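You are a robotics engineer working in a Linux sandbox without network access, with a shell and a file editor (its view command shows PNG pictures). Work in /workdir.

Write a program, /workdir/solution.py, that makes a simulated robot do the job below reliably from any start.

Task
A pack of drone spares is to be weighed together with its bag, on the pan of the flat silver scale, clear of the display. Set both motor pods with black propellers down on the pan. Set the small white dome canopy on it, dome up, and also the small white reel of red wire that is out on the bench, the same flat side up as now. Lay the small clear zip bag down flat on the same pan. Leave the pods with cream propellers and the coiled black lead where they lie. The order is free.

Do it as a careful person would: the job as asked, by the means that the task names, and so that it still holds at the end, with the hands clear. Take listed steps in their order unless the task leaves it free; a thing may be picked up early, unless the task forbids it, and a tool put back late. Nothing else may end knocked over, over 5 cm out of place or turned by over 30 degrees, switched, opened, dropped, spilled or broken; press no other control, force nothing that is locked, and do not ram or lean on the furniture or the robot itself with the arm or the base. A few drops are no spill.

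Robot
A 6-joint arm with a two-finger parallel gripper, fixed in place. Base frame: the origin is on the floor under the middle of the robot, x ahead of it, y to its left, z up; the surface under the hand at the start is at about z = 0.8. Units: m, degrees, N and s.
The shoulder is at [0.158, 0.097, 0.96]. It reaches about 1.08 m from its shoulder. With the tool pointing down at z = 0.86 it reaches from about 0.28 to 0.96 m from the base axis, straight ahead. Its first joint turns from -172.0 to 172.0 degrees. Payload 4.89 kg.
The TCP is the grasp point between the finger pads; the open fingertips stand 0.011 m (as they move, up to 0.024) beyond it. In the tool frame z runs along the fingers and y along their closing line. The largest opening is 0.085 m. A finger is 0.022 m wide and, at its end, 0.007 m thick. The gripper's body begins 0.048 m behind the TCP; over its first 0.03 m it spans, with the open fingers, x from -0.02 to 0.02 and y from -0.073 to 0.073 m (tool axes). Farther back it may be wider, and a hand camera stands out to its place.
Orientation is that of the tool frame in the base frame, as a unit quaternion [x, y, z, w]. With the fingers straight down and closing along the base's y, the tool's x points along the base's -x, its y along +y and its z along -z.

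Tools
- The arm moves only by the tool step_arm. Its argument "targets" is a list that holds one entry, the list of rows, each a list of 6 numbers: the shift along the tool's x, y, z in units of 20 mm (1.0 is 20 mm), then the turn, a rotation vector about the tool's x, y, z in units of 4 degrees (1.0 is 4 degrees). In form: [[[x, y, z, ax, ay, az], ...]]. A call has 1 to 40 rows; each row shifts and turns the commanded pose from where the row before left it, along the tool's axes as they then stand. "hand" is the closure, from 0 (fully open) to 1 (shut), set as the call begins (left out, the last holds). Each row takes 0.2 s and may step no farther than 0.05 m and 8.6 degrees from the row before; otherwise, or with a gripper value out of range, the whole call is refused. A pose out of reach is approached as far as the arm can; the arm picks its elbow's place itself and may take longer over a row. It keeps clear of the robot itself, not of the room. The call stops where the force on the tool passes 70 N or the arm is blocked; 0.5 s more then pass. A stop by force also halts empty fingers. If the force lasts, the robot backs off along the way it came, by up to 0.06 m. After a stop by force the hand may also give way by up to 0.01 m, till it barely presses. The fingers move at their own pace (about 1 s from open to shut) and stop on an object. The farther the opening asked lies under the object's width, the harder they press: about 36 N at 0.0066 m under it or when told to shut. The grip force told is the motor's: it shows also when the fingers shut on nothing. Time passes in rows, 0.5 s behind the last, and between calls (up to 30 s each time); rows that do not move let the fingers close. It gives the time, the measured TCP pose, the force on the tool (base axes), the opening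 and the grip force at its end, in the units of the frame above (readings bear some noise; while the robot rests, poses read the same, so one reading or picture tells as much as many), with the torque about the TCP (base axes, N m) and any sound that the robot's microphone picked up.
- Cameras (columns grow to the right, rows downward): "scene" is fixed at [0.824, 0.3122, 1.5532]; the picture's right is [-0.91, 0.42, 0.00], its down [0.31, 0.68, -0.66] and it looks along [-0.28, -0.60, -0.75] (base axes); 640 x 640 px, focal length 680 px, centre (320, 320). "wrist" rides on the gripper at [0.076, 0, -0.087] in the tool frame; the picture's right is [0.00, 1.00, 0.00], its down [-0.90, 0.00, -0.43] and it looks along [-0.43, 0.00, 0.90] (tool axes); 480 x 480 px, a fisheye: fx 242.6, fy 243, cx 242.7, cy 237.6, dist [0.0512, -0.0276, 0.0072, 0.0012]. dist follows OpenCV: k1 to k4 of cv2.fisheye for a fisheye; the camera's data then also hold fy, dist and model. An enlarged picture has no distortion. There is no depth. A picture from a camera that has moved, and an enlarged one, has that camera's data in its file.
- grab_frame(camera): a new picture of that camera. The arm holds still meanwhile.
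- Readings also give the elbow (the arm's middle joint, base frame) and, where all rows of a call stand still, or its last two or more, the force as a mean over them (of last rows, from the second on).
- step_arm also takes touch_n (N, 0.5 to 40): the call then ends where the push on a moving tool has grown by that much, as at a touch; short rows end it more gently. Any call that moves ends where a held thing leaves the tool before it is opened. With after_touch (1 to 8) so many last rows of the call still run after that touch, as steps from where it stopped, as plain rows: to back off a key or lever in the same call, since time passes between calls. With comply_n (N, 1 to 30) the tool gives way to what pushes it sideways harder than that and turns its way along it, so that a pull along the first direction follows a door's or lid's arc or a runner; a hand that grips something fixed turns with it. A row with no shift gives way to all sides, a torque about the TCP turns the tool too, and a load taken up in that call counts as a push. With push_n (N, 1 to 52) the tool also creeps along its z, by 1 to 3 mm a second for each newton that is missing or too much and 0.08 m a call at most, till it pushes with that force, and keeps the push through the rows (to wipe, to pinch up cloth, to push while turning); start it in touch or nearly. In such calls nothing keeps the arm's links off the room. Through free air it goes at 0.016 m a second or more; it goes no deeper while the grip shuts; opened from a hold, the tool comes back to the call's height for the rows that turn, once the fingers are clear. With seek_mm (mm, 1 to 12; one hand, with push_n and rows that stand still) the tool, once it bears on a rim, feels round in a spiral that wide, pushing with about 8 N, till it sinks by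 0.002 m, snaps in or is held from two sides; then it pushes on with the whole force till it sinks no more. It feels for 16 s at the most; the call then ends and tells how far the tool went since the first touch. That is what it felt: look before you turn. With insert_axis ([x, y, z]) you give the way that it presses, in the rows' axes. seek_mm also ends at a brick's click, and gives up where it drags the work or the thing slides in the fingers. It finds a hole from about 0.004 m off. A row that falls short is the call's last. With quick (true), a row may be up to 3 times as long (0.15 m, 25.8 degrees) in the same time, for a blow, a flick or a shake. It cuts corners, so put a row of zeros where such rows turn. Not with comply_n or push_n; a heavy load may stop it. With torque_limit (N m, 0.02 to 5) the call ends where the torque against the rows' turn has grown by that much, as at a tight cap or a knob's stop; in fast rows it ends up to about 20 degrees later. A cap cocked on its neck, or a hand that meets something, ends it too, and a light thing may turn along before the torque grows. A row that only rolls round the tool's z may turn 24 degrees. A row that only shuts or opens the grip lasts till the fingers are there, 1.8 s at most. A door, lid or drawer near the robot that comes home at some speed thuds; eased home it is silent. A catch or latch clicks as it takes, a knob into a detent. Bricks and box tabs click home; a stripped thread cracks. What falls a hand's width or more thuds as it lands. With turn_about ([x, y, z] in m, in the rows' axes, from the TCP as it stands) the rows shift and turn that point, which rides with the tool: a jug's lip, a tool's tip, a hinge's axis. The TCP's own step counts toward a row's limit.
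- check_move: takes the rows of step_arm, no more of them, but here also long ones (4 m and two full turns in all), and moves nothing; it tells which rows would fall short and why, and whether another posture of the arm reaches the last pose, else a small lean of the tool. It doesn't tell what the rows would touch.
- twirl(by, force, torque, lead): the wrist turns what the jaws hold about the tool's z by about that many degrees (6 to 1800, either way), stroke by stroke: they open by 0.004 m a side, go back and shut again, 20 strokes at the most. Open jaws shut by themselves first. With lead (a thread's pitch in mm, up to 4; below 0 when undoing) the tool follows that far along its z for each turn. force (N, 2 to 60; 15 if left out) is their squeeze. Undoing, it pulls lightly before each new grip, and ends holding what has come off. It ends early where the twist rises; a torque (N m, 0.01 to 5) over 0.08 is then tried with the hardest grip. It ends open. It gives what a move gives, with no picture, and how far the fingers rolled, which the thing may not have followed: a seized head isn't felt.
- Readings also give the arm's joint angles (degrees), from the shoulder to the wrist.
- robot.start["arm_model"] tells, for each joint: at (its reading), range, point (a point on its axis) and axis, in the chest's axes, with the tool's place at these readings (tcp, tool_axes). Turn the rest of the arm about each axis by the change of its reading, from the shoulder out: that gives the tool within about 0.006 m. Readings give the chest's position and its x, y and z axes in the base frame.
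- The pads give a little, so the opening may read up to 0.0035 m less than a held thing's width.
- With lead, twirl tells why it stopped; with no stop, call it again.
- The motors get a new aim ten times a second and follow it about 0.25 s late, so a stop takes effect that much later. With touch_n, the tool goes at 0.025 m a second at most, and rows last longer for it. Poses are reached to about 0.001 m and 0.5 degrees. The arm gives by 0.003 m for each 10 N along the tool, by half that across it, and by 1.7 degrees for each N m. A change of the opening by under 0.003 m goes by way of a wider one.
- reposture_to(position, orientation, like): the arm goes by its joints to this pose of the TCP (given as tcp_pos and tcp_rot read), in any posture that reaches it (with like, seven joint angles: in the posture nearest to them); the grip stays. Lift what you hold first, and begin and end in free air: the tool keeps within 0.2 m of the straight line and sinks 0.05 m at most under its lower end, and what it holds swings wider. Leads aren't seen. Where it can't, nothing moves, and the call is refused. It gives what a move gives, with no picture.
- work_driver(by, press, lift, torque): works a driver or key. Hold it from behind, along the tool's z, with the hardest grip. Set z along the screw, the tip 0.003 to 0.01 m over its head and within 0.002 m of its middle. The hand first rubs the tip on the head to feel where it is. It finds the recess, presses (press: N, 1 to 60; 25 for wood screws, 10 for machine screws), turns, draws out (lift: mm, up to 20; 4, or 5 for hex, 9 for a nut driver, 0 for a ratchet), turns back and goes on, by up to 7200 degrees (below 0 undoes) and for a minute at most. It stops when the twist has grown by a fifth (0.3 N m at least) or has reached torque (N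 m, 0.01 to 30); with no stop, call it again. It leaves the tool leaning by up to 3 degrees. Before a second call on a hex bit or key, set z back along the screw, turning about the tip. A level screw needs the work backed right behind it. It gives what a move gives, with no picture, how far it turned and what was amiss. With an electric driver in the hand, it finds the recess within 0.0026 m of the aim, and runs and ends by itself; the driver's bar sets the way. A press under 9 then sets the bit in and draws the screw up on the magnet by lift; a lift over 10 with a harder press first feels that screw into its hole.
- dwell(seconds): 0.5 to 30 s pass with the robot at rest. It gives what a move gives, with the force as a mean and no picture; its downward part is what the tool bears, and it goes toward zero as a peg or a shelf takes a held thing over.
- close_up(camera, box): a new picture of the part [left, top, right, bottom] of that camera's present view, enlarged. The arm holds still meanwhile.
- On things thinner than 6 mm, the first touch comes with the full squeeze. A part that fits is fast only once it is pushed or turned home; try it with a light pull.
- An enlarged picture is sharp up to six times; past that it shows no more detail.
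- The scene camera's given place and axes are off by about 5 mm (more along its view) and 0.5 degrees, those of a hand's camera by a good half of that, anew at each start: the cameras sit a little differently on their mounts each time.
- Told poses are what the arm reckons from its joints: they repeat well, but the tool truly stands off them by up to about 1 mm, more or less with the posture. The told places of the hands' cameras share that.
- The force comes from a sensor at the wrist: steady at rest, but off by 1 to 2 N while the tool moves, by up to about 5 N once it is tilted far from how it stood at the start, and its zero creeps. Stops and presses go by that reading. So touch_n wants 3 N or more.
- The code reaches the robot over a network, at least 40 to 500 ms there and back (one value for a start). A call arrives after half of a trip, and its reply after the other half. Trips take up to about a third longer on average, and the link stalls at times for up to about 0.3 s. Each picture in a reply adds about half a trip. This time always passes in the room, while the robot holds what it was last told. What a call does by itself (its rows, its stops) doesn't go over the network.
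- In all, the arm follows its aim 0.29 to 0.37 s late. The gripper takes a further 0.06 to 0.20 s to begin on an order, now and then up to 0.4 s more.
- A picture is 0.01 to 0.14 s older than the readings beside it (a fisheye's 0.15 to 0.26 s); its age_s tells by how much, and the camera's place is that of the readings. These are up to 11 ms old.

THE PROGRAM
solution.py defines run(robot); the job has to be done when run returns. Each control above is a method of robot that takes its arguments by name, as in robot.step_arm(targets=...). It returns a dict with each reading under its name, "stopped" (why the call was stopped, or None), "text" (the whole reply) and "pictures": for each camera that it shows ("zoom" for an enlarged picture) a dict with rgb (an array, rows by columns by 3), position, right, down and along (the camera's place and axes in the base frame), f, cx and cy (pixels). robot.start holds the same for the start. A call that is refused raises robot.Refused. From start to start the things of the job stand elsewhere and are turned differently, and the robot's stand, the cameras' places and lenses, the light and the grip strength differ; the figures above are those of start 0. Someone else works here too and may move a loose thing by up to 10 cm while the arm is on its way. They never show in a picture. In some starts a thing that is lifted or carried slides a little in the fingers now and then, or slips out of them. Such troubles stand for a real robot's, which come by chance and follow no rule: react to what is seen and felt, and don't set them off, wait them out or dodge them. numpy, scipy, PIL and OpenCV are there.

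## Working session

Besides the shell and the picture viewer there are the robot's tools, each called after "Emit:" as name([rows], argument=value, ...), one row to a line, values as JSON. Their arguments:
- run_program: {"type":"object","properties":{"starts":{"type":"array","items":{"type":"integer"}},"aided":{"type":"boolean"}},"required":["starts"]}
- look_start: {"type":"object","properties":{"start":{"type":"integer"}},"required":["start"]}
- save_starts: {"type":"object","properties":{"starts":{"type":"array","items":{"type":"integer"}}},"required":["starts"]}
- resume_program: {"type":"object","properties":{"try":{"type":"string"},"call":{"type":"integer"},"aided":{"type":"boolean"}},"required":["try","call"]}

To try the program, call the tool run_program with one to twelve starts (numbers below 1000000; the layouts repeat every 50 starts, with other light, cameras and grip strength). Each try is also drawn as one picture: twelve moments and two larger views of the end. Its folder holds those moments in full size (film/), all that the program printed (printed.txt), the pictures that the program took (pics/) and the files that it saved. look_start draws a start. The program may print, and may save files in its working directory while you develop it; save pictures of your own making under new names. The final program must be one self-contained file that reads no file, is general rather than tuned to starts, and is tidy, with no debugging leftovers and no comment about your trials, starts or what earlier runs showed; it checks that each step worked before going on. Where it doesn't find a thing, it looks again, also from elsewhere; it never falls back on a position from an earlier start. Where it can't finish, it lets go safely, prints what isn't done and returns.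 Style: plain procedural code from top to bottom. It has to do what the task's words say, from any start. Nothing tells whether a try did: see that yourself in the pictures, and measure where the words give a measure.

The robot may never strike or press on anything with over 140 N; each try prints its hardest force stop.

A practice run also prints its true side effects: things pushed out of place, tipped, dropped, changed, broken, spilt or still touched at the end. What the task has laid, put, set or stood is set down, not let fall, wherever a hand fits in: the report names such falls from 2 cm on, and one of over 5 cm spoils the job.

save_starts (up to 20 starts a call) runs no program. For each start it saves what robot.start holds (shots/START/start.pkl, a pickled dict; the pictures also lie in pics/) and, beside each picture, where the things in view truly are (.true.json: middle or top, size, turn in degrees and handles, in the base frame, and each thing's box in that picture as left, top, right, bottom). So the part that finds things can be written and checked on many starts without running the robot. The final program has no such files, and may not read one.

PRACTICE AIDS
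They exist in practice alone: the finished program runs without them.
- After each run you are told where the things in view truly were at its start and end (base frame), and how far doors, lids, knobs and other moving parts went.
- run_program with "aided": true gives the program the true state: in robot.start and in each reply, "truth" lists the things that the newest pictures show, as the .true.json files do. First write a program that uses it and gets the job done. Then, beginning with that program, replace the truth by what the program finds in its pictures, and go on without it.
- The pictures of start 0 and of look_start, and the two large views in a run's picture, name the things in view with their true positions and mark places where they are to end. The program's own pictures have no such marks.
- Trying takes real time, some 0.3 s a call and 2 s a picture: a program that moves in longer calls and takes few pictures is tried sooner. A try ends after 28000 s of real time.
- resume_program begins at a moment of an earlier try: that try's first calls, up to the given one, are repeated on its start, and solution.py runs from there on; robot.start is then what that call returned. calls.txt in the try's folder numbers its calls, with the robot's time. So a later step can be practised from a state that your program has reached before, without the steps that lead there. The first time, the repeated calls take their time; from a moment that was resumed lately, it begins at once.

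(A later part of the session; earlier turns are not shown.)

```bash
cd /workdir; cat solution_v29.py | sed -n 560,1090p
```

```text
            for lump in distinct(lumps, 0.005) for ground in (BENCH, PAN)
            if ground == ground_at(lump["place"]) or -0.03 < outside_scale(lump["place"]) < 0]


def outlines_in(kind, views, middle, half, cell):
    """Matches of a thing's outline round a spot, on the bench and on the scale."""
    shape = SHAPES[kind]
    things = []
    for ground, centre, reach in ((BENCH, middle, half), (PAN, state["scale"]["middle"], 0.16)):
        if apart(centre, middle) < half + 0.1:
            found = match_outline(views, shape, at(centre, ground + shape["level"]), reach, cell, 10)
            things += [thing for thing in found if ground_at(thing["place"]) == ground]
    for thing in things:
        thing["likeness"] = film_likeness(views, thing) if kind == "zip bag" else round_likeness(kind, views, thing)
        thing["score"] = thing["fit"] * thing["likeness"]
    return things


def candidates(kind, views, any_pose):
    """Spots in wide views that are within reach and worth a close look, best first."""
    middles = np.array([view["middle"] for view in views])
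    if kind == "black pod":
        things = [pod for view in views for on_its_side in {True, not any_pose}
                  for pod in pods_in([view], 0.135, on_its_side)]
    else:
        things = outlines_in(kind, views, middles.mean(axis=0), np.ptp(middles, axis=0).max() / 2 + 0.18, 0.0017)
    least = 0.85 if kind == "black pod" else 0.15
    return [thing["place"] for thing in distinct(things, 0.04)
            if thing["score"] > least and reach_axis(thing["place"])[2] < -0.801]


def recognise(kind, views):
    """The things of a kind that close views of one spot show, nearest to the spot first."""
    middle = views[0]["middle"]
    if kind == "black pod":
        things = pods_in(views, 0.055, True) + pods_in(views, 0.055, False)
    else:
        things = outlines_in(kind, views, middle, 0.1, 0.001 if kind == "zip bag" else 0.0007)
    least_fit, least_likeness = {"black pod": (0.55, 0.76), "zip bag": (0.35, 0.68)}.get(kind, (0.65, 0.9))
    things = [dict(thing, kind=kind, views=views, ground=ground_at(thing["place"])) for thing in things
              if thing["fit"] > least_fit and thing["likeness"] > least_likeness]
    things = distinct(things, 0.03 if kind == "black pod" else np.inf)
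    return sorted(things, key=lambda thing: apart(thing["place"], middle))


# ---------------------------------------------------------------- looking round

def survey():
    """Picture the whole bench from high up, each time from somewhat different places."""
    shift = (0.0, 0.06, -0.06)[state["surveys"] % 3]
    state.update(survey=[], cleared=[], surveys=state["surveys"] + 1)
    for x, y in SURVEY_STOPS:
        hover(np.array([min(x - 0.025, 0.81), y + shift, BENCH + SURVEY_HEIGHT]), 0.0)
        state["survey"] += [photograph(np.array([x, y + shift + side, BENCH]), 0.17) for side in (-0.12, 0.12)]


def calibrate():
    """Measure how the camera sits on its mount, from four looks at a bare part of the bench."""
    points = plane(np.array([0.6, -0.24, BENCH]), 0.45, 0.005)
    colour, _ = mosaic(state["survey"], points)
    bare = blur(is_bench(colour).astype(np.float32), 14.0) * (np.abs(points[..., 0] - 0.6) < 0.12)
    bare -= 0.1 * np.abs(points[..., 1] + 0.15)
    for _ in range(3):
        middle = points[np.unravel_index(bare.argmax(), bare.shape)]
        views = [look_at(middle, 0.085, yaw, (0.0, side)) for yaw, side in ((70, 0), (0, -0.05), (0, 0.05), (-60, 0))]
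        matches = bench_matches(views, middle)
        if sum(len(match[1]) > 15 for match in matches) >= 5:
            error, left = mount_error(matches)
            if left < 0.0004:
                state.update(mount_error=error, survey=[corrected(view, error) for view in state["survey"]])
                return True
        bare[apart(points, middle) < 0.12] = -1.0
    return False


def scale_near(spot):
    """Look at the scale from above a spot and note where its pan is. True if it is there."""
    views = [look_at(at(spot, PAN), 0.15, height=0.19)]
    found = match_outline(views, SHAPES["scale"], at(spot, PAN), 0.2, 0.001, 3)[0]
    if found["fit"] < 0.65:
        return False
    if state["scale"]:
        yaw = state["scale"]["yaw"] + wrap(found["yaw"] - state["scale"]["yaw"], 180.0)
    else:
        end = plane(np.array([-0.085, 0.0, 0.0]), 0.07, 0.002)[27:44]
        ink = [np.mean(distance_to("black", views[0], end @ spin(found["yaw"] + turn).T + found["place"]) < 0)
               for turn in (0.0, 180.0)]
        yaw = found["yaw"] + 180.0 * (ink[1] > ink[0])       # away from the digits and the key
    state["scale"] = {"middle": found["place"], "yaw": yaw, "pan": found["place"] + PAN_SHIFT * spin(yaw)[:, 0]}
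    return True


def find_scale():
    if state["scale"] and scale_near(state["scale"]["middle"]):
        return True
    for attempt in range(3):
        if attempt or state["scale"]:
            survey()
        middle = np.mean([view["middle"] for view in state["survey"]], axis=0)
        found = match_outline(state["survey"], SHAPES["scale"], at(middle, PAN), 0.54, 0.003, 3)[0]
        if found["fit"] > 0.6 and scale_near(found["place"]):
            return True
    return False


def pan_point(slot):
    return state["scale"]["pan"] + spin(state["scale"]["yaw"]) @ at(slot, 0.0)


def on_pan(points):
    """Points as seen from the pan's middle: away from the display, and across."""
    return ((points - state["scale"]["pan"]) @ spin(state["scale"]["yaw"]))[..., :2]


def over_pan(p):
    return (np.abs(on_pan(p)) < PAN_HALF - 0.005).all()


def outside_scale(points):
    """How far points lie outside the scale's outline; below 0 within it."""
    return (np.abs(on_pan(points) + [PAN_SHIFT, 0.0]) - half_size("scale")).max(axis=-1)


def ground_at(p):
    return PAN if outside_scale(p) < 0 else BENCH


def inspect(kind, spot, yaw):
    """The things of a kind at a spot, from three close looks."""
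    middle = at(spot, ground_at(spot) + 0.008)
    shifts = np.array([[0.03, 0.0], [0.0, -0.07], [0.0, 0.07]]) @ spin(yaw)[:2, :2].T
    return recognise(kind, [look_at(middle, 0.08, yaw, shift) for shift in shifts])


def elsewhere(place, others):
    return all(apart(place, other) > 0.025 for other in others)


def first_at(kind, spots, yaw, taken):
    """The first thing of a kind at any of the spots, other than those at the taken places."""
    for spot in spots:
        things = [thing for thing in inspect(kind, spot, yaw) if elsewhere(thing["place"], taken)]
        if things and apart(things[0]["place"], spot) > 0.025:
            things = [thing for thing in inspect(kind, things[0]["place"], yaw) if elsewhere(thing["place"], taken)]
        if things:
            return things[0]
    return None


def locate(kind, hint, taken):
    """Find a thing at the hint, round it, or anywhere on the bench. None if it is not seen."""
    thing = None
    if hint is not None:
        thing = first_at(kind, [hint], 0.0, taken)
        if not thing:
            views = [look_at(at(hint, ground_at(hint)), 0.16, 0.0, (0.0, side), 0.2) for side in (-0.05, 0.05)]
            spots = [spot for spot in candidates(kind, views, True) if elsewhere(spot, taken)]
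            thing = first_at(kind, spots[:3] + [hint], -35.0, taken)
    for attempt, yaw in enumerate((0.0, 0.0, 35.0, -35.0)):
        if thing:
            break
        if attempt or hint is not None:
            survey()
        spots = [spot for spot in candidates(kind, state["survey"], attempt > 1)
                 if elsewhere(spot, taken + state["cleared"])]
        thing = first_at(kind, spots[:1 + attempt], yaw, taken)
    return thing


# ---------------------------------------------------------------- planning grips

def handy(yaw, turn):
    """Of the two hand turns with the same closing line, the one that leaves the wrist room to turn on."""
    def strain(yaw):
        return abs(yaw) + sum(1000.0 for end in (yaw, wrap(yaw + turn)) if not YAW_RANGE[0] < end < YAW_RANGE[1])

    return min(wrap(yaw), wrap(yaw + 180.0), key=strain)


def round_grip(thing):
    """Fingertips on the ground either side of the reel or the canopy, where they have most room.
    The hand leans only about its closing line, and then grips with the lower corners of its pads."""
    foot = at(thing["place"], thing["ground"])
    width = SHAPES[thing["kind"]]["width"]
    slot_yaw = state["scale"]["yaw"] + (90.0 if thing["kind"] == "wire reel" else 0.0)
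    needed = at(reach_axis(foot), 0.0)
    needed *= np.linalg.norm(needed) > 0.08
    finger = np.array([[across, side * (0.028 + out), -up] for side in (-1, 1) for across in (-0.012, 0.0, 0.012)
                       for up in np.arange(0.003, 0.06, 0.006) for out in np.arange(0.0, 0.012 + 0.3 * up, 0.004)])
    grips, costs = [], []
    for yaw in np.arange(-90.0, 90.0, 10.0):
        ahead = spin(yaw)[:, 0]
        wanted = needed @ needed / (needed @ ahead + 1e-9)
        sine = np.clip(wanted, -0.6, 0.6)
        frame = tool_frame(yaw, at(sine * ahead, -np.sqrt(1.0 - sine ** 2)))
        tip = foot + at(np.clip(0.1 * sine, -0.008, 0.008) * ahead, FINGER_WIDTH / 2 * abs(sine))
        grips.append({"tip": tip, "frame": frame, "turn": wrap(slot_yaw - yaw, 180.0)})
        clutter = np.min([sample(view, (finger @ frame.T + tip)[None], "edges") for view in thing["views"]], axis=0)
        costs.append(clutter.mean() + 0.3 * abs(wanted) + 0.0005 * abs(grips[-1]["turn"]))
    costs = np.array(costs) + 0.5 * (np.roll(costs, 1) + np.roll(costs, -1))
    return dict(grips[np.argsort(costs)[state["misses"]]], width=width, opening=width + 0.011,
                squeeze=width - 0.009, held=(width - 0.005, width + 0.006))


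def pod_grip(pod):
    """Pinch the free upper end of the guard, beside its strut; if the guard is not up, the body."""
    turn, place = pod["turn"], pod["place"]
    motor = turn[:, 2]
    lean = at(reach_axis(place), 0.0)
    lean *= max(0.0, 1.0 - 0.06 / max(np.linalg.norm(lean), 1e-9))
    if turn[2, 0] > 0.3 and abs(motor[2]) < 0.45:
        strut, end = pod_points(32.9, np.sign(turn[2, 1]) * np.array([28.0, 60.0]), 24.1) @ turn.T + place
        closing, axis = motor, unit(motor * motor[2] - UP + lean)
        out = unit(np.cross(closing, axis))
        out *= np.sign(out @ (end - strut))
        tip = end + out * (0.0165 - out @ (end - strut)) + 0.015 * axis
        grip = {"opening": 0.015, "held": (0.0015, 0.008)}
    else:
        across = turn[:, 1] if abs(motor[2]) > 0.9 else np.cross(motor, UP)
        closing, axis = unit(at(across, 0.0)), unit(lean - UP)
        tip = place - 0.009 * motor - 0.007 * UP
        grip = {"opening": 0.024, "held": (0.004, 0.018)}
    tip[2] = max(tip[2], pod["ground"] + 0.002)
    swing = state["scale"]["yaw"] - heading(motor)
    frame = tool_frame(handy(heading(lean_to(axis).T @ closing) - 90.0, swing), axis)
    return dict(grip, tip=tip, frame=frame, squeeze=0.0, turn=swing)


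def bag_grip(bag):
    """A narrow pinch across one corner, which leaves the rest of the film uncreased.
    That corner leads the way onto the pan."""
    side = np.copysign(90.0, on_pan(bag["place"])[1])
    grips = []
    for signs in ((1, 1), (-1, -1), (1, -1), (-1, 1)):
        tip = at(bag["place"], bag["ground"]) + spin(bag["yaw"]) @ at((half_size("zip bag") - 0.0106) * signs, 0.0)
        turn = wrap(state["scale"]["yaw"] - side * signs[0] - bag["yaw"])
        backed = over_pan(tip) if bag["ground"] == PAN else outside_scale(tip) > 0.025
        grips.append({"tip": tip, "frame": tool_frame(handy(bag["yaw"] + heading(signs) - 90.0, turn)), "turn": turn,
                      "rank": (not backed, signs[0] != signs[1], apart(tip, state["scale"]["pan"]))})
    grips = sorted(grips, key=lambda grip: grip["rank"])
    return dict(grips[state["misses"] % 4], opening=0.011, held=(0.0006, 0.01))


# ---------------------------------------------------------------- planning ways

def height_map(views, points):
    """Heights over a level grid. What lies flat on it looks alike in all views, and a thing
    stands where the lines of sight to the differences meet."""
    seen = np.array([cv2.erode(sample(view, points, "free"), disc(7)) > 0.99 for view in views])
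    shades = [np.log(sample(view, points).mean(axis=2) + 15.0) for view in views]
    details = np.array([blur(shade, 0.6) - blur(shade, 2.5) for shade in shades])
    flat = np.ma.median(np.ma.array(details, mask=~seen), axis=0).filled(0.0).astype(np.float32)
    contrast = cv2.dilate(np.abs(flat), disc(3))
    odd = [cv2.dilate(np.float32(np.abs(detail - flat) > 0.05 + 0.5 * contrast), disc(3)) for detail in details]
    layers = np.stack([odd * seen, seen], axis=-1).astype(np.float32)
    levels, solid = np.arange(0.003, 0.07, 0.002), []
    for z in levels:
        votes = 0.0
        for view, layer in zip(views, layers):
            eye = view["position"] - points[0, 0]
            spread = eye[2] / (eye[2] - z)
            warp = np.c_[np.eye(2) * spread, eye[1::-1] / MAP_CELL * (1.0 - spread)]
            votes += cv2.warpAffine(layer, warp, layer.shape[1::-1], flags=cv2.WARP_INVERSE_MAP | cv2.INTER_LINEAR)
        solid.append((votes[..., 0] > 0.7 * votes[..., 1]) & (votes[..., 1] > 2.5))
    lumps, _ = label(solid, np.ones((3, 3, 3)))
    solid = np.array(solid) & (np.bincount(lumps.ravel()) > 150)[lumps]
    heights = np.maximum((solid * np.float32(levels)[:, None, None]).max(axis=0), 0.004 * (contrast > 0.25))
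    return np.where(seen.sum(axis=0) < 3, 0.018, heights)


def tops_along(thing, goal):
    """A grid round the way from a thing to a goal, and the top of all else that stands there."""
    start, views = at(thing["place"], BENCH), list(thing["views"])
    for number, stop in enumerate(np.linspace(start, at(goal, BENCH), int(apart(start, goal) / 0.12) + 2)):
        ahead = 0.11 if reach_axis(stop + [0.11, 0.0, 0.18])[2] < -0.92 else 0.0
        shifts = [(ahead, -0.11), (0.0, 0.11)] if number % 2 else [(ahead, 0.11), (0.0, -0.11)]
        views += [look_at(stop, 0.15, 0.0, shift, 0.18) for shift in shifts]
    points = plane(at((start + goal) / 2, BENCH + 0.001), apart(start, goal) / 2 + 0.17, MAP_CELL)
    outside, others = outside_scale(points), apart(points, start) > SHAPES[thing["kind"]]["width"] / 2 + 0.012
    tops = np.where(outside < 0, PAN, BENCH + height_map(views, points) * others * (outside > 0.012))
    for number, place in state["placed"].items():
        *half, height = BULK[SLOTS[number][0]]
        tops[(np.abs(on_pan(points) - on_pan(place)) < half).all(axis=-1)] = PAN + height
    return points, maximum_filter(tops, footprint=disc(5))


def low_way(thing, grip, slot):
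    """Places and turns that keep a round thing close over whatever is under it, since a fall
    from higher up can turn it over. Of all ways with one bend, the one with the least fall."""
    start, goal = at(thing["place"], thing["ground"]), pan_point(slot)
    points, tops = tops_along(thing, goal)
    radius = grip["width"] / 2
    hand = [[across, side * (radius + 0.007 + 0.4 * up), -up] for side in (-1, 1) for across in (-0.009, 0.0, 0.009)
            for up in np.arange(0.0, 0.07, 0.01)] + [[0.088, side, -0.095] for side in (-0.02, 0.0, 0.02)]
    load = np.vstack([hand @ grip["frame"].T + grip["tip"] - start,
                      [spin(yaw)[:, 0] * radius * part for yaw in range(0, 360, 12) for part in (0.6, 1.0)]])
    bends = plane((start + goal) / 2, apart(start, goal) / 2 + 0.03, 0.02).reshape(-1, 1, 3)
    first, second = apart(bends, start), apart(bends, goal)
    share = np.linspace(0.0, 1.0, int(apart(start, goal) / 0.009) + 2)
    gone = share * (first + second)
    ways = (start + (bends - start) * np.minimum(gone / (first + 1e-9), 1.0)[..., None]
            + (goal - bends) * np.maximum((gone - first) / (second + 1e-9), 0.0)[..., None])
    turns = grip["turn"] * np.clip((share - 0.25) / 0.4, 0.0, 1.0)
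    spots = ways[:, :, None] + np.array([load @ spin(turn).T for turn in turns]) - points[0, 0]
    under = map_coordinates(tops, [spots[..., 0] / MAP_CELL, spots[..., 1] / MAP_CELL], order=0, mode="nearest")
    ground = np.where(outside_scale(ways) < -radius, PAN, BENCH)
    fall = maximum_filter((under - load[:, 2]).max(axis=2), (1, 3)) - ground
    best = np.argmin((first + second)[:, 0] * np.mean(1.0 + np.minimum(fall / 0.005, 5.0) ** 2, axis=1))
    return [(at(place, z), turn) for place, z, turn in zip(ways[best], ground[best] + 0.006 + 1.25 * fall[best], turns)]


def bag_way(bag, grip, slot):
    """Places and turns that swing the bag round by its lifted corner and draw it out flat on the pan."""
    goal, turn = pan_point(slot), grip["turn"]
    trail = spin(turn) @ at(bag["place"] - grip["tip"], 0.0)
    run_in = unit(trail) * np.clip((grip["tip"] + trail - goal) @ unit(trail) - 0.02, 0.05, 0.11)
    swing = zip(np.linspace(at(bag["place"], PAN + 0.04), goal + run_in + 0.04 * UP, 7), np.linspace(0.0, turn, 7))
    return [*swing, (goal + 0.02 * unit(trail) + 0.025 * UP, turn), (goal + 0.008 * UP, turn)]


def pod_way(pod, grip, slot):
    """Places and turns that lift a pod clear of its neighbours' guards."""
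    goal, turn = pan_point(slot), grip["turn"]
    return [(at(pod["place"], PAN + 0.055), 0.0), (goal + 0.04 * UP, turn), (goal + 0.022 * UP, turn)]


# ---------------------------------------------------------------- taking and setting down

def tcp_for(tip, frame, gap):
    return tip - tip_length(gap) * frame[:, 2]


def back_off(distance, stride=0.015):
    here, frame = tool_pose()
    return move((here - distance * frame[:, 2], frame, stride))


def feel_to(goal, frame):
    """Creep toward the goal till something bears the hand. True if something does."""
    for _ in range(4):
        before = tool_pose()[0]
        if step(rows_through([(goal, frame, 0.003)]), touch_n=3.0):
            return False
        if np.linalg.norm(tool_pose()[0] - before) < 0.002:
            break
    return True


def holding(grip):
    return grip["held"][0] < finger_gap() < grip["held"][1]


def still_there(thing, grip, slack):
    """A last look from right over the grip, since things may be moved meanwhile."""
    frame = grip["frame"]
    if not hover(at(grip["tip"], thing["ground"]) - LOOK_HEIGHT * frame[:, 2], yaw_of(frame)):
        return False
    middle = at(thing["place"], thing["ground"] + 0.008)
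    views = [photograph(middle, 0.08)]
    if thing["kind"] == "black pod":
        return pod_fit(views, thing["turn"][None], thing["place"][None], 0.0015 * slack)[0] > 0.75 * thing["fit"]
    found = match_outline(views, SHAPES[thing["kind"]], thing["place"], 0.07, 0.001, 3)
    return any(apart(other["place"], thing["place"]) < 0.004 * slack
               and other["fit"] > 0.5 * thing["fit"] for other in found)


def close_on(grip):
    """Lower the fingers round a rigid thing and shut them. True if they hold it."""
    frame = grip["frame"]
    goal = tcp_for(grip["tip"], frame, grip["opening"])
    move((goal - 0.065 * frame[:, 2], frame, 0.02), gap=grip["opening"])
    set_hand(grip["opening"])
    feel_to(goal + (0.003 if "width" in grip else 0.0) * frame[:, 2], frame)
    if (goal - tool_pose()[0]) @ frame[:, 2] > (0.004 if "width" in grip else 0.008):
        return False
    if "width" in grip:                                         # the fingers reach farther as they shut
        back_off(tip_length(grip["width"]) - tip_length(grip["opening"]) - 0.0003)
    set_hand(grip["squeeze"])
    return holding(grip)


def pinch(grip):
    """Press the fingertips on the film and shut them, wider each time. True if a fold is caught."""
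    frame = grip["frame"]
    over = tcp_for(grip["tip"], frame, 0.0) + 0.012 * UP
    for opening in grip["opening"] + np.array([0.0, 0.002, 0.005]):
        move((over, frame, 0.02), gap=opening)
        set_hand(opening)
        if not feel_to(over - 0.02 * UP, frame):
            return False
        step(STILL * 5, gap=0.0, push_n=10.0)
        grip.update(at=tool_pose()[0], opening=opening)
        back_off(0.01)
        if holding(grip):
            return True
    return False


def carry(thing, grip, way):
    """Take what is held along its way, higher after a bump, and lower it till the pan bears it.
    False if it is lost or does not get there."""
    here, frame = grip.get("at", tool_pose()[0]), tool_pose()[1]
    offset = here - at(thing["place"], thing["ground"])
    poses = [(place + spin(turn) @ offset, spin(turn) @ frame) for place, turn in way]
    options = {"touch_n": 5.0} if "width" in grip else {}
    for rise in (0.0, 0.01, 0.02):
        if move(*[(place + rise * UP, turned, 0.012) for place, turned in poses], **options):
            return feel_to(at(poses[-1][0], PAN + offset[2] - 0.02), poses[-1][1])
        if not holding(grip):
            break
        poses = poses[np.argmin([apart(place, tool_pose()[0]) for place, _ in poses]):]
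    return False


def slide_bag(bag, slot):
    """Draw the bag to its slot under two fingertips, since each pinch leaves a crease."""
    yaw, gap = wrap(bag["yaw"] - 90.0, 180.0), 0.04
    frame = tool_frame(yaw)
    touch = tcp_for(at(bag["place"], PAN), frame, gap)
    hover(touch + LOOK_HEIGHT * UP, yaw)
    move((touch + 0.05 * UP, frame, 0.02), gap=gap)
    if feel_to(touch - 0.003 * UP, frame) and tool_pose()[0][2] < touch[2] + 0.005:
        lined_up = tool_frame(yaw + wrap(state["scale"]["yaw"] - yaw, 180.0))
        step(rows_through([(at(pan_point(slot), tool_pose()[0][2]), lined_up, 0.004)]) + STILL, push_n=3.0)
    back_off(0.05, 0.008)
    return pan_point(slot)


def release(thing, grip):
    if thing["kind"] == "zip bag":
        set_hand(grip["opening"] + 0.002, push_n=4.0)
    else:
        set_hand(grip["opening"])
    back_off(0.05, 0.008)


def let_go():
    """Lower whatever the hand holds till something bears it, and leave it there."""
    here, frame = tool_pose()
    feel_to(at(here, BENCH), frame)
    set_hand(finger_gap() + 0.011)
    back_off(0.05, 0.008)


def transfer(thing, slot, attempt):
    """One go at bringing a thing to its slot. Returns the spot where it should be looked for next."""
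    if thing["kind"] == "zip bag":
        if over_pan(thing["place"]):
            return slide_bag(thing, slot)
        plan_grip, plan_way, take = bag_grip, bag_way, pinch
    elif thing["kind"] == "black pod":
        plan_grip, plan_way, take = pod_grip, pod_way, close_on
    else:
        plan_grip, plan_way, take = round_grip, low_way, close_on
    grip = plan_grip(thing)
    way = plan_way(thing, grip, slot)
    if not still_there(thing, grip, 1.0 + 0.5 * attempt):
        return thing["place"]
    if not take(grip):
        state["misses"] += 1
        set_hand(grip["opening"])
        back_off(0.06)
        return thing["place"]
    state["cleared"].append(thing["place"])
    offset = at(thing["place"] - tool_pose()[0], 0.0) @ tool_pose()[1]
    if carry(thing, grip, way):
        release(thing, grip)
        return pan_point(slot)
    here, frame = tool_pose()
    if holding(grip):
        let_go()
    else:
        set_hand(grip["opening"])
    return here + frame @ offset


# ---------------------------------------------------------------- the job

def in_place(thing, slot, attempt):
    """Whether a thing lies at its slot. The bag is lined up more closely while it has the pan to itself."""
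    off = apart(thing["place"], pan_point(slot))
    if thing["kind"] != "zip bag":
        return off < (0.018 if thing["kind"] == "black pod" else 0.01)
    askew = abs(wrap(thing["yaw"] - state["scale"]["yaw"] - 90.0, 180.0))
    return max(off / 0.007, askew / 9.0) < (2.0 if state["placed"] or attempt > 5 else 1.0)


def bring(number):
    """See to it that one slot holds its thing, and note its place once that is seen."""
    kind, slot = SLOTS[number]
    hint = state["placed"].pop(number, None)
    taken = [place for other, place in state["placed"].items() if SLOTS[other][0] == kind]
    state["misses"] = 0
    for attempt in range(12):
        thing = locate(kind, hint, taken)
        if thing is None:
            return
        if in_place(thing, slot, attempt):
            state["placed"][number] = thing["place"]
            return
        hint = transfer(thing, slot, attempt)


def do_job():
    """Bring each thing to the pan, then look them all over and mend what has shifted."""
    survey()
    if not calibrate():
        print("The wrist camera could not be measured against the bench.")
        return
    for count, number in enumerate(2 * list(range(len(SLOTS)))):
        if count <= len(SLOTS) and not find_scale():
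            print("The scale was not found.")
            return
        bring(number)


def run(robot):
    begin(robot)
    home = tool_pose()[0]
    try:
        do_job()
    except robot.Refused as refusal:
        print("The robot refused a call:", refusal)
        if finger_gap() < OPEN - 0.01:
            let_go()
    hover(home, 0.0)
    undone = [kind for number, (kind, _) in enumerate(SLOTS) if number not in state["placed"]]
    if undone:
        print("Not done, not seen in place on the pan:", ", ".join(undone))
    else:
        print("All five things are on the pan.")
```

```bash
cd /workdir; ls runs/028_start40 runs/028_start40/film; for r in 028_start4{0,1,2,3,4} 029_start4{5,6,7,8,9}; do echo $r $(wc -l < runs/$r/calls.txt) $(ls runs/$r/pics/*.png | wc -l); cat runs/$r/printed.txt | tail -5; done; head -20 runs/028_start40/calls.txt | cut -c1-200
```

```text
runs/028_start40:
calls.txt
film
film.png
pics
printed.txt
solution.py

runs/028_start40/film:
00_0s.png
01_28s.png
02_60s.png
03_85s.png
04_112s.png
05_145s.png
06_188s.png
07_244s.png
08_305s.png
09_392s.png
10_497s.png
11_594s.png
028_start40 280 100
All five things are on the pan.
028_start41 236 91
All five things are on the pan.
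028_start42 227 90
All five things are on the pan.
028_start43 242 91
All five things are on the pan.
028_start44 305 120
All five things are on the pan.
029_start45 499 220
All five things are on the pan.
029_start46 232 90
All five things are on the pan.
029_start47 229 88
All five things are on the pan.
029_start48 223 88
All five things are on the pan.
029_start49 233 90
All five things are on the pan.
1 1.8 s step_arm
2 2.2 s close_up
3 3.0 s close_up
4 5.8 s step_arm
5 6.3 s close_up
6 7.1 s close_up
7 9.5 s step_arm
8 10.0 s close_up
9 10.7 s close_up
10 14.4 s step_arm
11 14.9 s close_up
12 15.6 s close_up
13 18.0 s step_arm
14 18.6 s close_up
15 19.3 s close_up
16 22.0 s step_arm
17 22.4 s close_up
18 23.1 s close_up
19 27.8 s step_arm
20 28.3 s close_up
```

```bash
cd /workdir; for r in 028_start40 028_start41 028_start42 028_start43 028_start44 029_start46 029_start47 029_start48 029_start49; do echo $r; awk '{printf "%s", ($4=="step_arm"?"m":($4=="close_up"?"P":"?"))} END{print ""}' runs/$r/calls.txt | sed 's/\(m\{5,\}\)/ [\1] /g'; done; ls runs/028_start40/pics | head; cat runs/028_start40/pics/$(ls runs/028_start40/pics | grep json | head -3 | tail -1)
```

```text
028_start40
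mPPmPPmPPmPPmPPmPPmPmPmPmPmPmPmPmPmP [mmmmmmmmmmmmmmmmmmm] PmPmP [mmmmmmmm] PmPmP [mmmmmmmm] PmPmP [mmmmmmmm] PmPmP [mmmmmmmm] PmPmPmPmPmPmPmPmPmPmPmPmPmP [mmmmmmmmmmmmm] PmPmPmPmPmPmPmPmPmPmPmPmPmPmPmP [mmmmmmmmmmmmm] PmPmPmPmPmPmPmP [mmmmmmmmmmm] PmPmPmPmPmPmPmP [mmmmmmmmmm] PmPmPmPmPmPmPmPmPmPmPmPmPmPmPmPmPmPmPm
028_start41
mPPmPPmPPmPPmPPmPPmPmPmPmPmPmPmPmPmP [mmmmmmmmmmmmm] PmPmP [mmmmmmmm] PmPmPmPmPmPmPmPmPmPmPmPmPmP [mmmmmmmmmmmmm] PmPmPmPmPmPmPmPmPmPmPmPmPmPmPmP [mmmmmmmmmmmmm] PmPmPmPmPmPmPmP [mmmmmmmmmmm] PmPmPmPmPmPmPmP [mmmmmmmmmmm] PmPmPmPmPmPmPmPmPmPmPmPmPmPmPmPmPmPmPm
028_start42
mPPmPPmPPmPPmPPmPPmPmPmPmPmPmPmPmPmP [mmmmmmmmmmmmm] PmPmPmPmPmPmPmPmPmPmPmPmPmPmPmP [mmmmmmmmmmmmm] PmPmPmPmPmPmPmPmPmPmPmPmPmPmPmP [mmmmmmmmmmmmm] PmPmPmPmPmPmPmP [mmmmmmmmmmm] PmPmPmPmPmPmPmP [mmmmmmmmmmm] PmPmPmPmPmPmPmPmPmPmPmPmPmPmPmPmPmPmPm
028_start43
mPPmPPmPPmPPmPPmPPmPmPmPmPmPmPmPmPmP [mmmmmmmmmmmmmmmmmmm] PmPmP [mmmmmmmm] PmPmPmPmPmPmPmPmPmPmPmPmPmP [mmmmmmmmmmmmm] PmPmPmPmPmPmPmPmPmPmPmPmPmPmPmP [mmmmmmmmmmmmm] PmPmPmPmPmPmPmP [mmmmmmmmmmm] PmPmPmPmPmPmPmP [mmmmmmmmmmm] PmPmPmPmPmPmPmPmPmPmPmPmPmPmPmPmPmPmPm
028_start44
mPPmPPmPPmPPmPPmPPmPmPmPmPmPmPmPmPmP [mmmmmmmmmmmmm] PmPmPmPmPmPmPmPmPmPmPmPmPmPmPmP [mmmmmmmmmm] PmPmPmPmPmPmPmPmPmPmPmPmP [mmmmmmmmmm] PmPmPmPmPmPmPmPmPmPmPmPmPmPmPmPmP [mmmmmmmmmmmmm] PmPmPmPmPmPmPmPmPmPmPmPmPmPmPmP [mmmmmmmmmmmmm] PmPmPmPmPmPmPmP [mmmmmmmmmmm] PmPmPmPmPmPmPmP [mmmmmmmmmmm] PmPmPmPmPmPmPmPmPmPmPmPmPmPmPmPmPmPmPm
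029_start46
mPPmPPmPPmPPmPPmPPmPmPmPmPmPmPmPmPmP [mmmmmmmmmmmmmmmmmmm] PmPmPmPmPmPmPmPmPmPmPmPmPmPmPmP [mmmmmmmmmmmmm] PmPmPmPmPmPmPmPmPmPmPmPmPmPmPmP [mmmmmmmmmmmmm] PmPmPmPmPmPmPmP [mmmmmmmmmmm] PmPmPmPmPmPmPmP [mmmmmmmmmm] PmPmPmPmPmPmPmPmPmPmPmPmPmPmPmPmPmPmPm
029_start47
mPPmPPmPPmPPmPPmPPmPmPmPmPmPmPmPmPmP [mmmmmmmmmmmmmmmmmmm] PmPmPmPmPmPmPmPmPmPmPmPmPmP [mmmmmmmmmmmmm] PmPmPmPmPmPmPmPmPmPmPmPmPmPmPmP [mmmmmmmmmmmmm] PmPmPmPmPmPmPmP [mmmmmmmmmmm] PmPmPmPmPmPmPmP [mmmmmmmmmmm] PmPmPmPmPmPmPmPmPmPmPmPmPmPmPmPmPmPmPm
029_start48
mPPmPPmPPmPPmPPmPPmPmPmPmPmPmPmPmPmP [mmmmmmmmmmmmm] PmPmPmPmPmPmPmPmPmPmPmPmPmP [mmmmmmmmmmmmm] PmPmPmPmPmPmPmPmPmPmPmPmPmPmPmP [mmmmmmmmmmmmm] PmPmPmPmPmPmPmP [mmmmmmmmmmm] PmPmPmPmPmPmPmP [mmmmmmmmmmm] PmPmPmPmPmPmPmPmPmPmPmPmPmPmPmPmPmPmPm
029_start49
mPPmPPmPPmPPmPPmPPmPmPmPmPmPmPmPmPmP [mmmmmmmmmmmmmmmmmmm] PmPmPmPmPmPmPmPmPmPmPmPmPmPmPmP [mmmmmmmmmmmmm] PmPmPmPmPmPmPmPmPmPmPmPmPmPmPmP [mmmmmmmmmmmmm] PmPmPmPmPmPmPmP [mmmmmmmmmmm] PmPmPmPmPmPmPmP [mmmmmmmmmmm] PmPmPmPmPmPmPmPmPmPmPmPmPmPmPmPmPmPmPm
000_scene.json
000_scene.png
000_wrist.json
000_wrist.png
002_zoom.json
002_zoom.png
003_zoom.json
003_zoom.png
006_zoom.json
006_zoom.png
{"position": [0.4003, -0.0004, 1.1856], "right": [0.0012, 1.0, -0.0022], "down": [0.9026, -0.0001, 0.4306], "along": [0.4305, -0.0025, -0.9026], "f": 489.2, "cx": 406.2, "cy": 390.3, "age_s": 0.257}
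```

View /workdir/runs/028_start40/film.png

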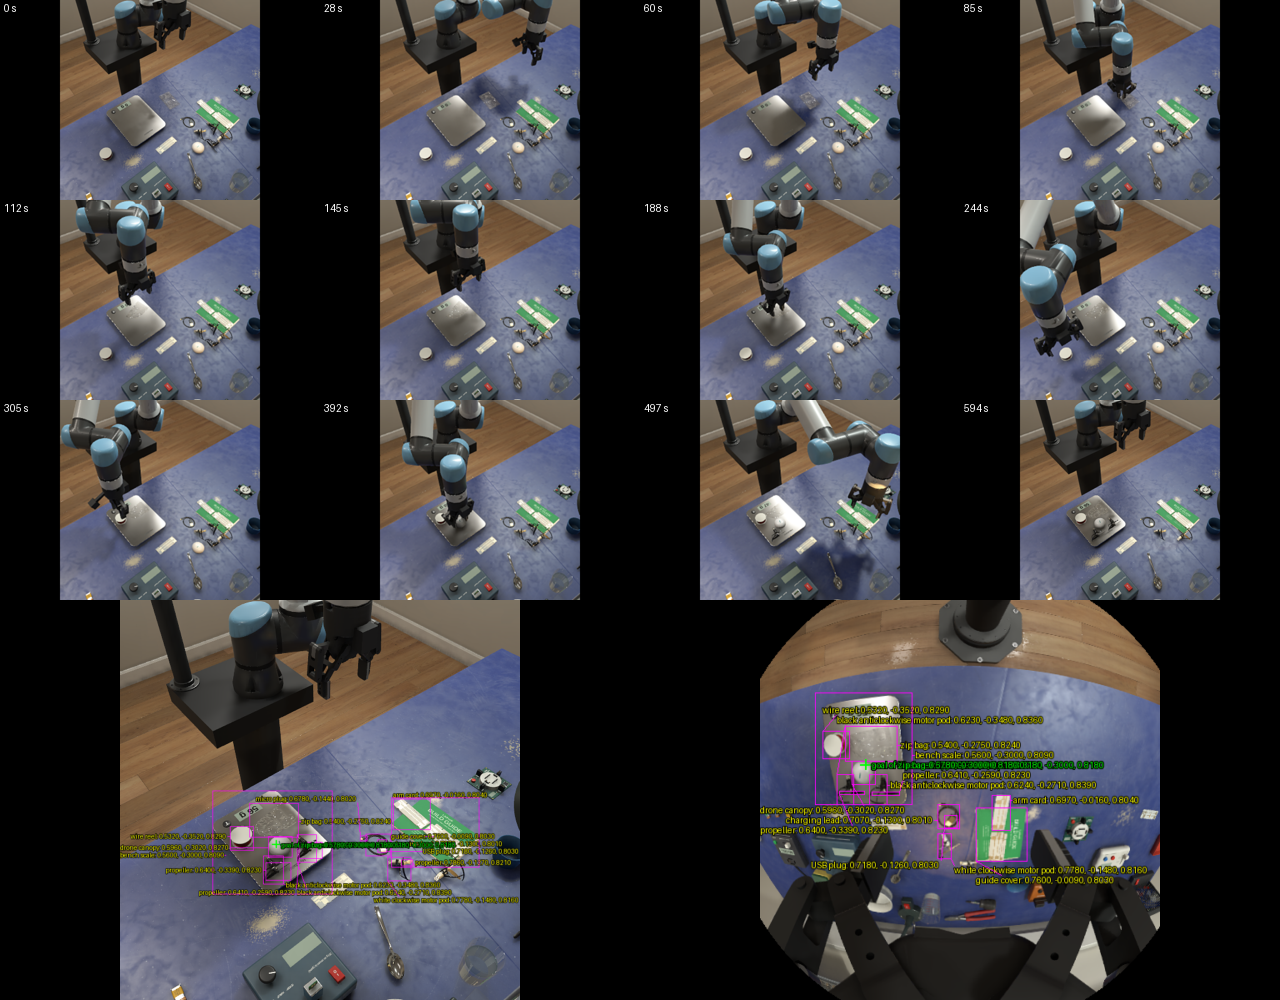

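View /workdir/runs/028_start44/film.png

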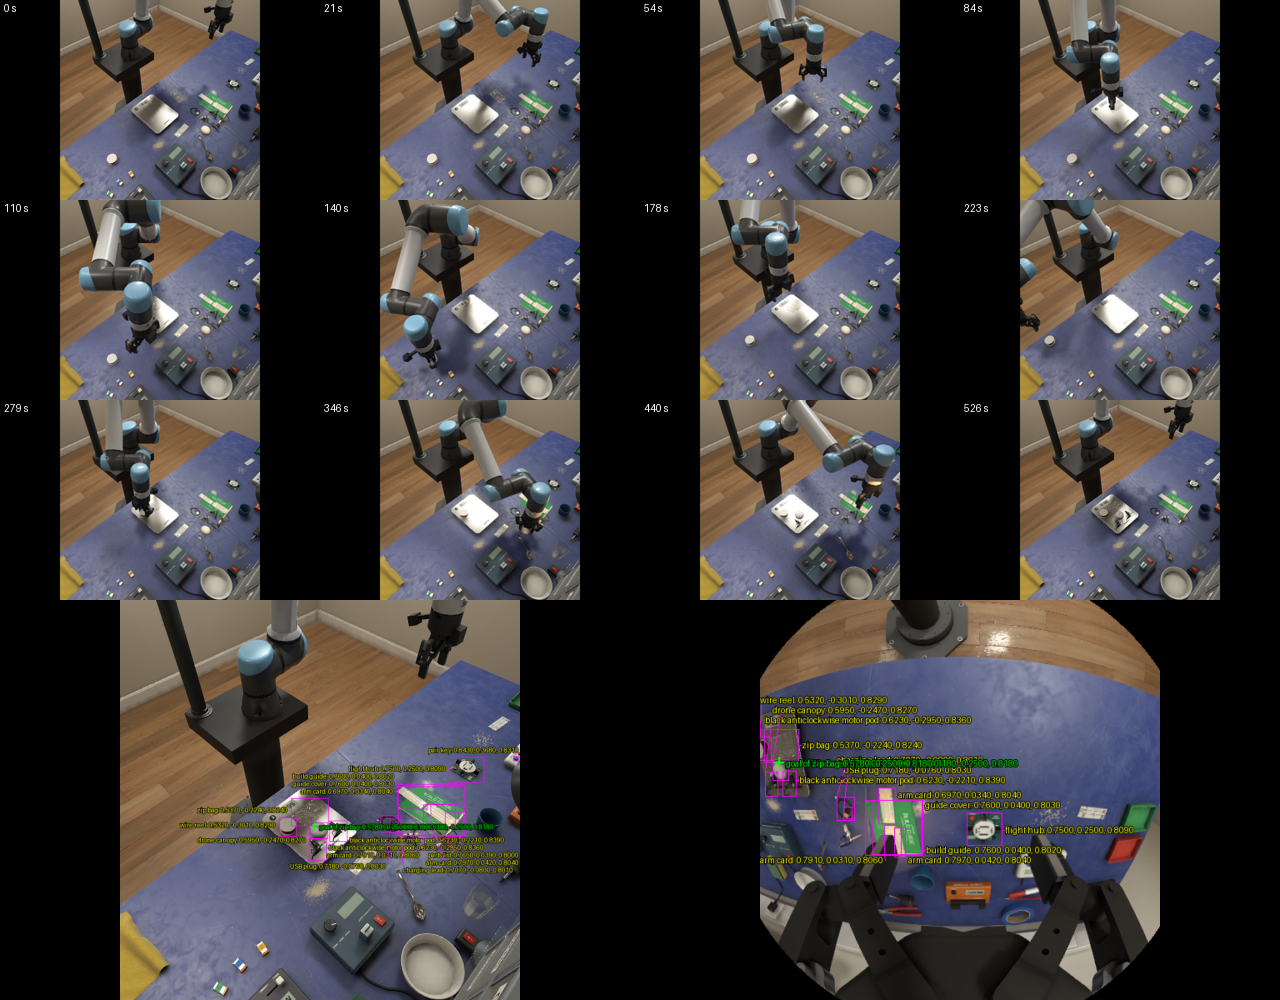

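```bash
cd /workdir; sed -n 76,175p runs/028_start44/calls.txt | awk '{printf "%s:%s%s ", $1,$2,($4=="close_up"?"P":"")} END{print ""}'; sed -n 76,175p runs/028_start44/calls.txt | grep -v "step_arm$" | grep -v "close_up$" | head; cat mk.sh; ls src; cat src/x_snag.py
```

```text
76:124.3P 77:126.6 78:126.8P 79:131.0 80:131.2P 81:132.9 82:134.5 83:140.0 84:141.1 85:142.3 86:144.3 87:150.6 88:152.6 89:154.5 90:157.7 91:157.9P 92:159.4 93:159.6P 94:161.5 95:161.7P 96:163.7 97:163.8P 98:165.4 99:165.5P 100:167.5 101:167.6P 102:169.5 103:169.6P 104:172.8 105:173.0P 106:175.8 107:176.0P 108:178.3 109:178.5P 110:180.4 111:180.5P 112:182.9 113:183.0P 114:186.8 115:187.0P 116:188.8 117:190.3 118:195.8 119:196.9 120:198.1 121:200.9 122:202.9 123:204.9 124:206.5 125:209.2 126:209.4P 127:211.8 128:212.0P 129:214.8 130:215.0P 131:217.2 132:217.3P 133:219.1 134:219.2P 135:221.7 136:221.9P 137:223.4 138:223.6P 139:225.5 140:225.7P 141:228.0 142:228.2P 143:230.6 144:230.8P 145:232.7 146:232.9P 147:235.2 148:235.4P 149:237.3 150:237.5P 151:240.7 152:240.9P 153:242.9 154:243.1P 155:245.5 156:245.7P 157:250.2 158:250.4P 159:252.1 160:253.7 161:259.1 162:260.4 163:261.6 164:263.6 165:278.5 166:279.9 167:281.1 168:283.0 169:285.4 170:286.8 171:290.2 172:290.3P 173:291.9 174:292.0P 175:294.0 
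#!/bin/bash
cd /workdir; cat src/a_base.py src/a2_cal.py src/b_find.py src/c_pod.py src/d_search.py src/e_hand.py > final.py
if [ "$1" = final ]; then cp final.py solution.py; else cat final.py src/z_log.py > solution.py; fi
python3 -c "import solution" && wc -l final.py
a2_cal.py
a_base.py
b_find.py
c_pod.py
d_search.py
e_hand.py
x_bag.py
x_drop.py
x_res.py
x_snag.py
z_log.py

def _show(tag):
    from PIL import Image
    r = state['robot'].grab_frame(camera='wrist')
    Image.fromarray(np.uint8(r['pictures']['wrist']['rgb'])).save('s_%s.png' % tag)
    b = [t for t in r.get('truth', []) if 'bag' in t['name']]
    print(tag, [(t['centre'], t['top_z'], t['lies_open']) for t in b], np.round(tool_pose()[0], 3))
    return b and b[0]['top_z'] > 0.87

def _setup(robot):
    class R: start = dict(robot.start, pictures=robot.grab_frame(camera='wrist')['pictures'], arm_model={'point': [[0.06, 0, 0]]})
    begin(R); state['robot'] = robot
    mid = np.array([0.61, -0.3, 0.818])
    state.update(scale={'middle': mid, 'yaw': 0.0, 'pan': mid + [PAN_SHIFT, 0, 0]})



def _peel(yaw, lead):
    gap = 0.004
    frame = tool_frame(yaw, unit(-UP + 0.2 * lead * spin(yaw)[:, 1]))
    P = [tcp_for(pan_point((-0.03, v)) + h * UP, frame, gap) for v, h in ((0.14, 0.11), (0.14, 0.065), (0.055, 0.06), (0.015, 0.025), (-0.018, 0.01))]
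    move((P[0], frame, 0.03), gap=gap)
    move(*[(p, frame, 0.012) for p in P[1:3]])
    _show('mid%d' % lead)
    move(*[(p, frame, 0.012) for p in P[3:]])
    feel_to(P[-1] - 0.02 * UP, frame)
    _show('laid%d' % lead)
    set_hand(0.03, push_n=6.0)
    _show('open%d' % lead)
    here = tool_pose()[0]
    move((here + 0.09 * UP, frame, 0.008))

def run(robot):
    _setup(robot)
    _peel(-135.0, 1)
    _show('end')
```

```bash
cd /workdir; cat > solution.py <<'EOF'
def run(robot):
    s = robot.start
    print(s["stopped"], s["finger_gap"], s["tcp_pos"])
    print(s["text"][:600])
EOF
```

```text
(no output)
```

Emit:
resume_program(try="028_start44", call=87)

```text
start 44: the program ran to its end; ended at 151 s after 0 calls; force stops 0; side effects: none; picture: runs/034_start44/film.png
truly, at the start (base frame, m): black anticlockwise motor pod middle [0.842, -0.076, 0.818], turned 178.0 degrees; bench scale pan top [0.578, -0.25, 0.818], turned -90.0 degrees; black anticlockwise motor pod middle [0.789, -0.034, 0.821], turned 87.0 degrees; drone canopy middle [0.818, -0.139, 0.809], turned -90.0 degrees; wire reel middle [0.607, -0.565, 0.811], turned 33.0 degrees; zip bag middle [0.566, -0.066, 0.804], its own corners [[0.522, -0.033, 0.805], [0.516, -0.091, 0.806], [0.61, -0.1, 0.804], [0.615, -0.042, 0.805]], 100% lying open; flight hub middle [0.75, 0.25, 0.809], turned -90.0 degrees; arm card middle [0.697, 0.034, 0.804], turned 177.0 degrees; guide cover middle [0.76, 0.04, 0.803], turned to -0.0 degrees (shut 0.0, open 178.0); build guide middle [0.76, 0.04, 0.802], turned -86.0 degrees; parts list middle [0.765, 0.039, 0.8], its own corners [[0.687, 0.087, 0.8], [0.694, -0.02, 0.8], [0.844, -0.01, 0.8], [0.836, 0.098, 0.8]], 100%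 lying open; arm card middle [0.791, 0.031, 0.806], turned 180.0 degrees; arm card middle [0.797, 0.041, 0.804], turned -180.0 degrees; pair key middle [0.843, 0.368, 0.831], slid to -0.0 (shut 0.0, open 0.002); propeller middle [0.801, -0.016, 0.806], turned to 1.3 degrees (shut 0.0, open 360.0); USB plug middle [0.718, -0.076, 0.803], turned -124.0 degrees
truly, at the end (base frame, m): black anticlockwise motor pod middle [0.842, -0.076, 0.818], turned 178.0 degrees; bench scale pan top [0.578, -0.25, 0.818], turned -90.0 degrees; black anticlockwise motor pod middle [0.789, -0.034, 0.821], turned 87.0 degrees; drone canopy middle [0.818, -0.139, 0.809], turned -90.0 degrees; wire reel middle [0.523, -0.517, 0.811], turned 59.0 degrees; zip bag middle [0.537, -0.224, 0.824], its own corners [[0.512, -0.274, 0.826], [0.566, -0.266, 0.832], [0.564, -0.177, 0.82], [0.506, -0.18, 0.824]], 97% lying open; bench scale tare button middle [0.474, -0.305, 0.819], slid to -0.0 (shut 0.0, open 0.002); flight cell middle [0.718, -0.546, 0.804], turned -7.0 degrees; flight cell middle [0.71, -0.602, 0.804], turned 6.0 degrees; bench scale middle [0.56, -0.25, 0.809], turned -90.0 degrees; flight cell middle [0.718, -0.658, 0.804], turned 19.0 degrees; throttle dial middle [0.8, -0.42, 0.852], turned to 0.0 degrees (shut 0.0, open 120.0); charger mode slider middle [0.802, -0.566, 0.838], slid to 0.0 (shut 0.0, open 0.032); duster middle [0.52, -0.789, 0.804], its own corners [[0.426, -0.714, 0.801], [0.436, -0.883, 0.801], [0.616, -0.87, 0.801], [0.603, -0.707, 0.801]], 95% lying open; thrust stand middle [0.83, -0.38, 0.846], turned -90.0 degrees; arm card middle [0.731, -0.225, 0.801], turned -88.0 degrees
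truly, parts that move: guide cover turns from 0 (shut) to 178 (open) degrees: -0 at the start, -0 to -0 on the way, -0 at the end; pair key slides from 0 (shut) to 2 (open) mm: -0 at the start, -0 to -0 on the way, -0 at the end; propeller turns from 0 (shut) to 360 (open) degrees: 1.3 at the start, 0 to 1.3 on the way, 0 at the end; bench scale tare button slides from 0 (shut) to 2 (open) mm: -0 at the start, -0 to -0 on the way, -0 at the end; propeller turns from 0 (shut) to 360 (open) degrees: 0 at the start, 0 to 0 on the way, 0 at the end; propeller turns from 0 (shut) to 360 (open) degrees: 1.3 at the start, 1.3 to 1.3 on the way, 1.3 at the end; propeller turns from 0 (shut) to 360 (open) degrees: 0 at the start, 0 to 0 on the way, 0 at the end; throttle dial turns from 0 (shut) to 120 (open) degrees: 0 at the start, 0 to 0 on the way, 0 at the end
stopped in row 15: the held thing left the tool; the commanded pose is now the measured one 0.0345 [0.5299, -0.4771, 0.8272]
time_s: 150.6
tcp_pos: [0.5299, -0.4771, 0.8272]
tcp_rot: [-0.632, 0.775, -0.002, 0.002]
ft_force: [0.1, 1.0, 0.3]
torque: [-0.14, 0.02, 0.0]
finger_gap: 0.0345
grip_force: 0.1
joint angles: [-57.1, 35.1, 0.0, 92.5, 127.7, 89.7, -135.5]
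elbow: [0.199, -0.201, 1.3081]
joints allow a turn about the tool's z of: [310.0, -40.0]
chest position: [0.0001, 0.0001, 0.96]
chest axes: [[1.0, 0.0001, 0.0], [-0.0001, 1.0, -0.0001], [0.0, 0.0001, 1.0]]
stopped in row 15: the held thing left the tool; the commanded pose is now the measured one
```

Emit:
resume_program(try="028_start44", call=122)

```text
start 44: the program ran to its end; ended at 207 s after 0 calls; force stops 0; side effects: none; picture: runs/035_start44/film.png
truly, at the start (base frame, m): black anticlockwise motor pod middle [0.842, -0.076, 0.818], turned 178.0 degrees; bench scale pan top [0.578, -0.25, 0.818], turned -90.0 degrees; black anticlockwise motor pod middle [0.789, -0.034, 0.821], turned 87.0 degrees; drone canopy middle [0.818, -0.139, 0.809], turned -90.0 degrees; wire reel middle [0.607, -0.565, 0.811], turned 33.0 degrees; zip bag middle [0.566, -0.066, 0.804], its own corners [[0.522, -0.033, 0.805], [0.516, -0.091, 0.806], [0.61, -0.1, 0.804], [0.615, -0.042, 0.805]], 100% lying open; flight hub middle [0.75, 0.25, 0.809], turned -90.0 degrees; arm card middle [0.697, 0.034, 0.804], turned 177.0 degrees; guide cover middle [0.76, 0.04, 0.803], turned to -0.0 degrees (shut 0.0, open 178.0); build guide middle [0.76, 0.04, 0.802], turned -86.0 degrees; parts list middle [0.765, 0.039, 0.8], its own corners [[0.687, 0.087, 0.8], [0.694, -0.02, 0.8], [0.844, -0.01, 0.8], [0.836, 0.098, 0.8]], 100% lying open; arm card middle [0.791, 0.031, 0.806], turned 180.0 degrees; arm card middle [0.797, 0.041, 0.804], turned -180.0 degrees; pair key middle [0.843, 0.368, 0.831], slid to -0.0 (shut 0.0, open 0.002); propeller middle [0.801, -0.016, 0.806], turned to 1.3 degrees (shut 0.0, open 360.0); USB plug middle [0.718,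 -0.076, 0.803], turned -124.0 degrees
truly, at the end (base frame, m): black anticlockwise motor pod middle [0.842, -0.076, 0.818], turned 178.0 degrees; bench scale pan top [0.578, -0.25, 0.818], turned -90.0 degrees; black anticlockwise motor pod middle [0.789, -0.034, 0.821], turned 87.0 degrees; drone canopy middle [0.818, -0.139, 0.809], turned -90.0 degrees; wire reel middle [0.532, -0.315, 0.829], turned 45.0 degrees; zip bag middle [0.537, -0.224, 0.824], its own corners [[0.512, -0.274, 0.826], [0.566, -0.266, 0.832], [0.564, -0.177, 0.82], [0.506, -0.18, 0.824]], 97% lying open; bench scale tare button middle [0.474, -0.305, 0.819], slid to -0.0 (shut 0.0, open 0.002); bench scale middle [0.56, -0.25, 0.809], turned -90.0 degrees; arm card middle [0.731, -0.225, 0.801], turned -88.0 degrees; flight cell middle [0.718, -0.546, 0.804], turned -7.0 degrees; throttle dial middle [0.8, -0.42, 0.852], turned to 0.0 degrees (shut 0.0, open 120.0); thrust stand middle [0.83, -0.38, 0.846], turned -90.0 degrees; micro plug middle [0.678, -0.094, 0.802], turned -93.0 degrees; flight cell middle [0.71, -0.602, 0.804], turned 6.0 degrees; charging lead middle [0.707, -0.08, 0.801]; thrust stand switch middle [0.866, -0.332, 0.841], turned to 0.0 degrees (shut 0.0, open 24.0)
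truly, parts that move: guide cover turns from 0 (shut) to 178 (open) degrees: -0 at the start, -0 to -0 on the way, -0 at the end; pair key slides from 0 (shut) to 2 (open) mm: -0 at the start, -0 to -0 on the way, -0 at the end; propeller turns from 0 (shut) to 360 (open) degrees: 1.3 at the start, 1.3 to 1.3 on the way, 1.3 at the end; bench scale tare button slides from 0 (shut) to 2 (open) mm: -0 at the start, -0 to -0 on the way, -0 at the end; throttle dial turns from 0 (shut) to 120 (open) degrees: 0 at the start, 0 to 0 on the way, 0 at the end; thrust stand switch turns from 0 (shut) to 24 (open) degrees: 0 at the start, 0 to 0 on the way, 0 at the end; charger mode slider slides from 0 (shut) to 32 (open) mm: 0 at the start, 0 to 0 on the way, 0 at the end; charger start key slides from 0 (shut) to 2 (open) mm: -0 at the start, -0 to -0 on the way, -0 at the end
None 0.0553 [0.5328, -0.3527, 0.8356]
time_s: 207.4
tcp_pos: [0.5328, -0.3527, 0.8356]
tcp_rot: [-0.649, 0.761, -0.002, -0.001]
ft_force: [-0.1, -0.2, 0.0]
mean force: [-0.03, 0.13, -0.06]
torque: [0.02, -0.02, 0.0]
finger_gap: 0.0553
grip_force: 0.1
joint angles: [-49.8, 25.8, 0.0, 106.8, 132.9, 90.2, -130.7]
elbow: [0.1851, -0.137, 1.3431]
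joints allow a turn about the tool's z of: [300.0, -40.0]
chest position: [0.0001, -0.0, 0.96]
chest axes: [[1.0, 0.0, 0.0], [0.0, 1.0, 0.0], [0.0, 0.0, 1.0]]
```

```bash
cd /workdir; ./mk.sh final; cmp solution.py solution_v29.py && echo restored
```

```text
1090 final.py
restored
```

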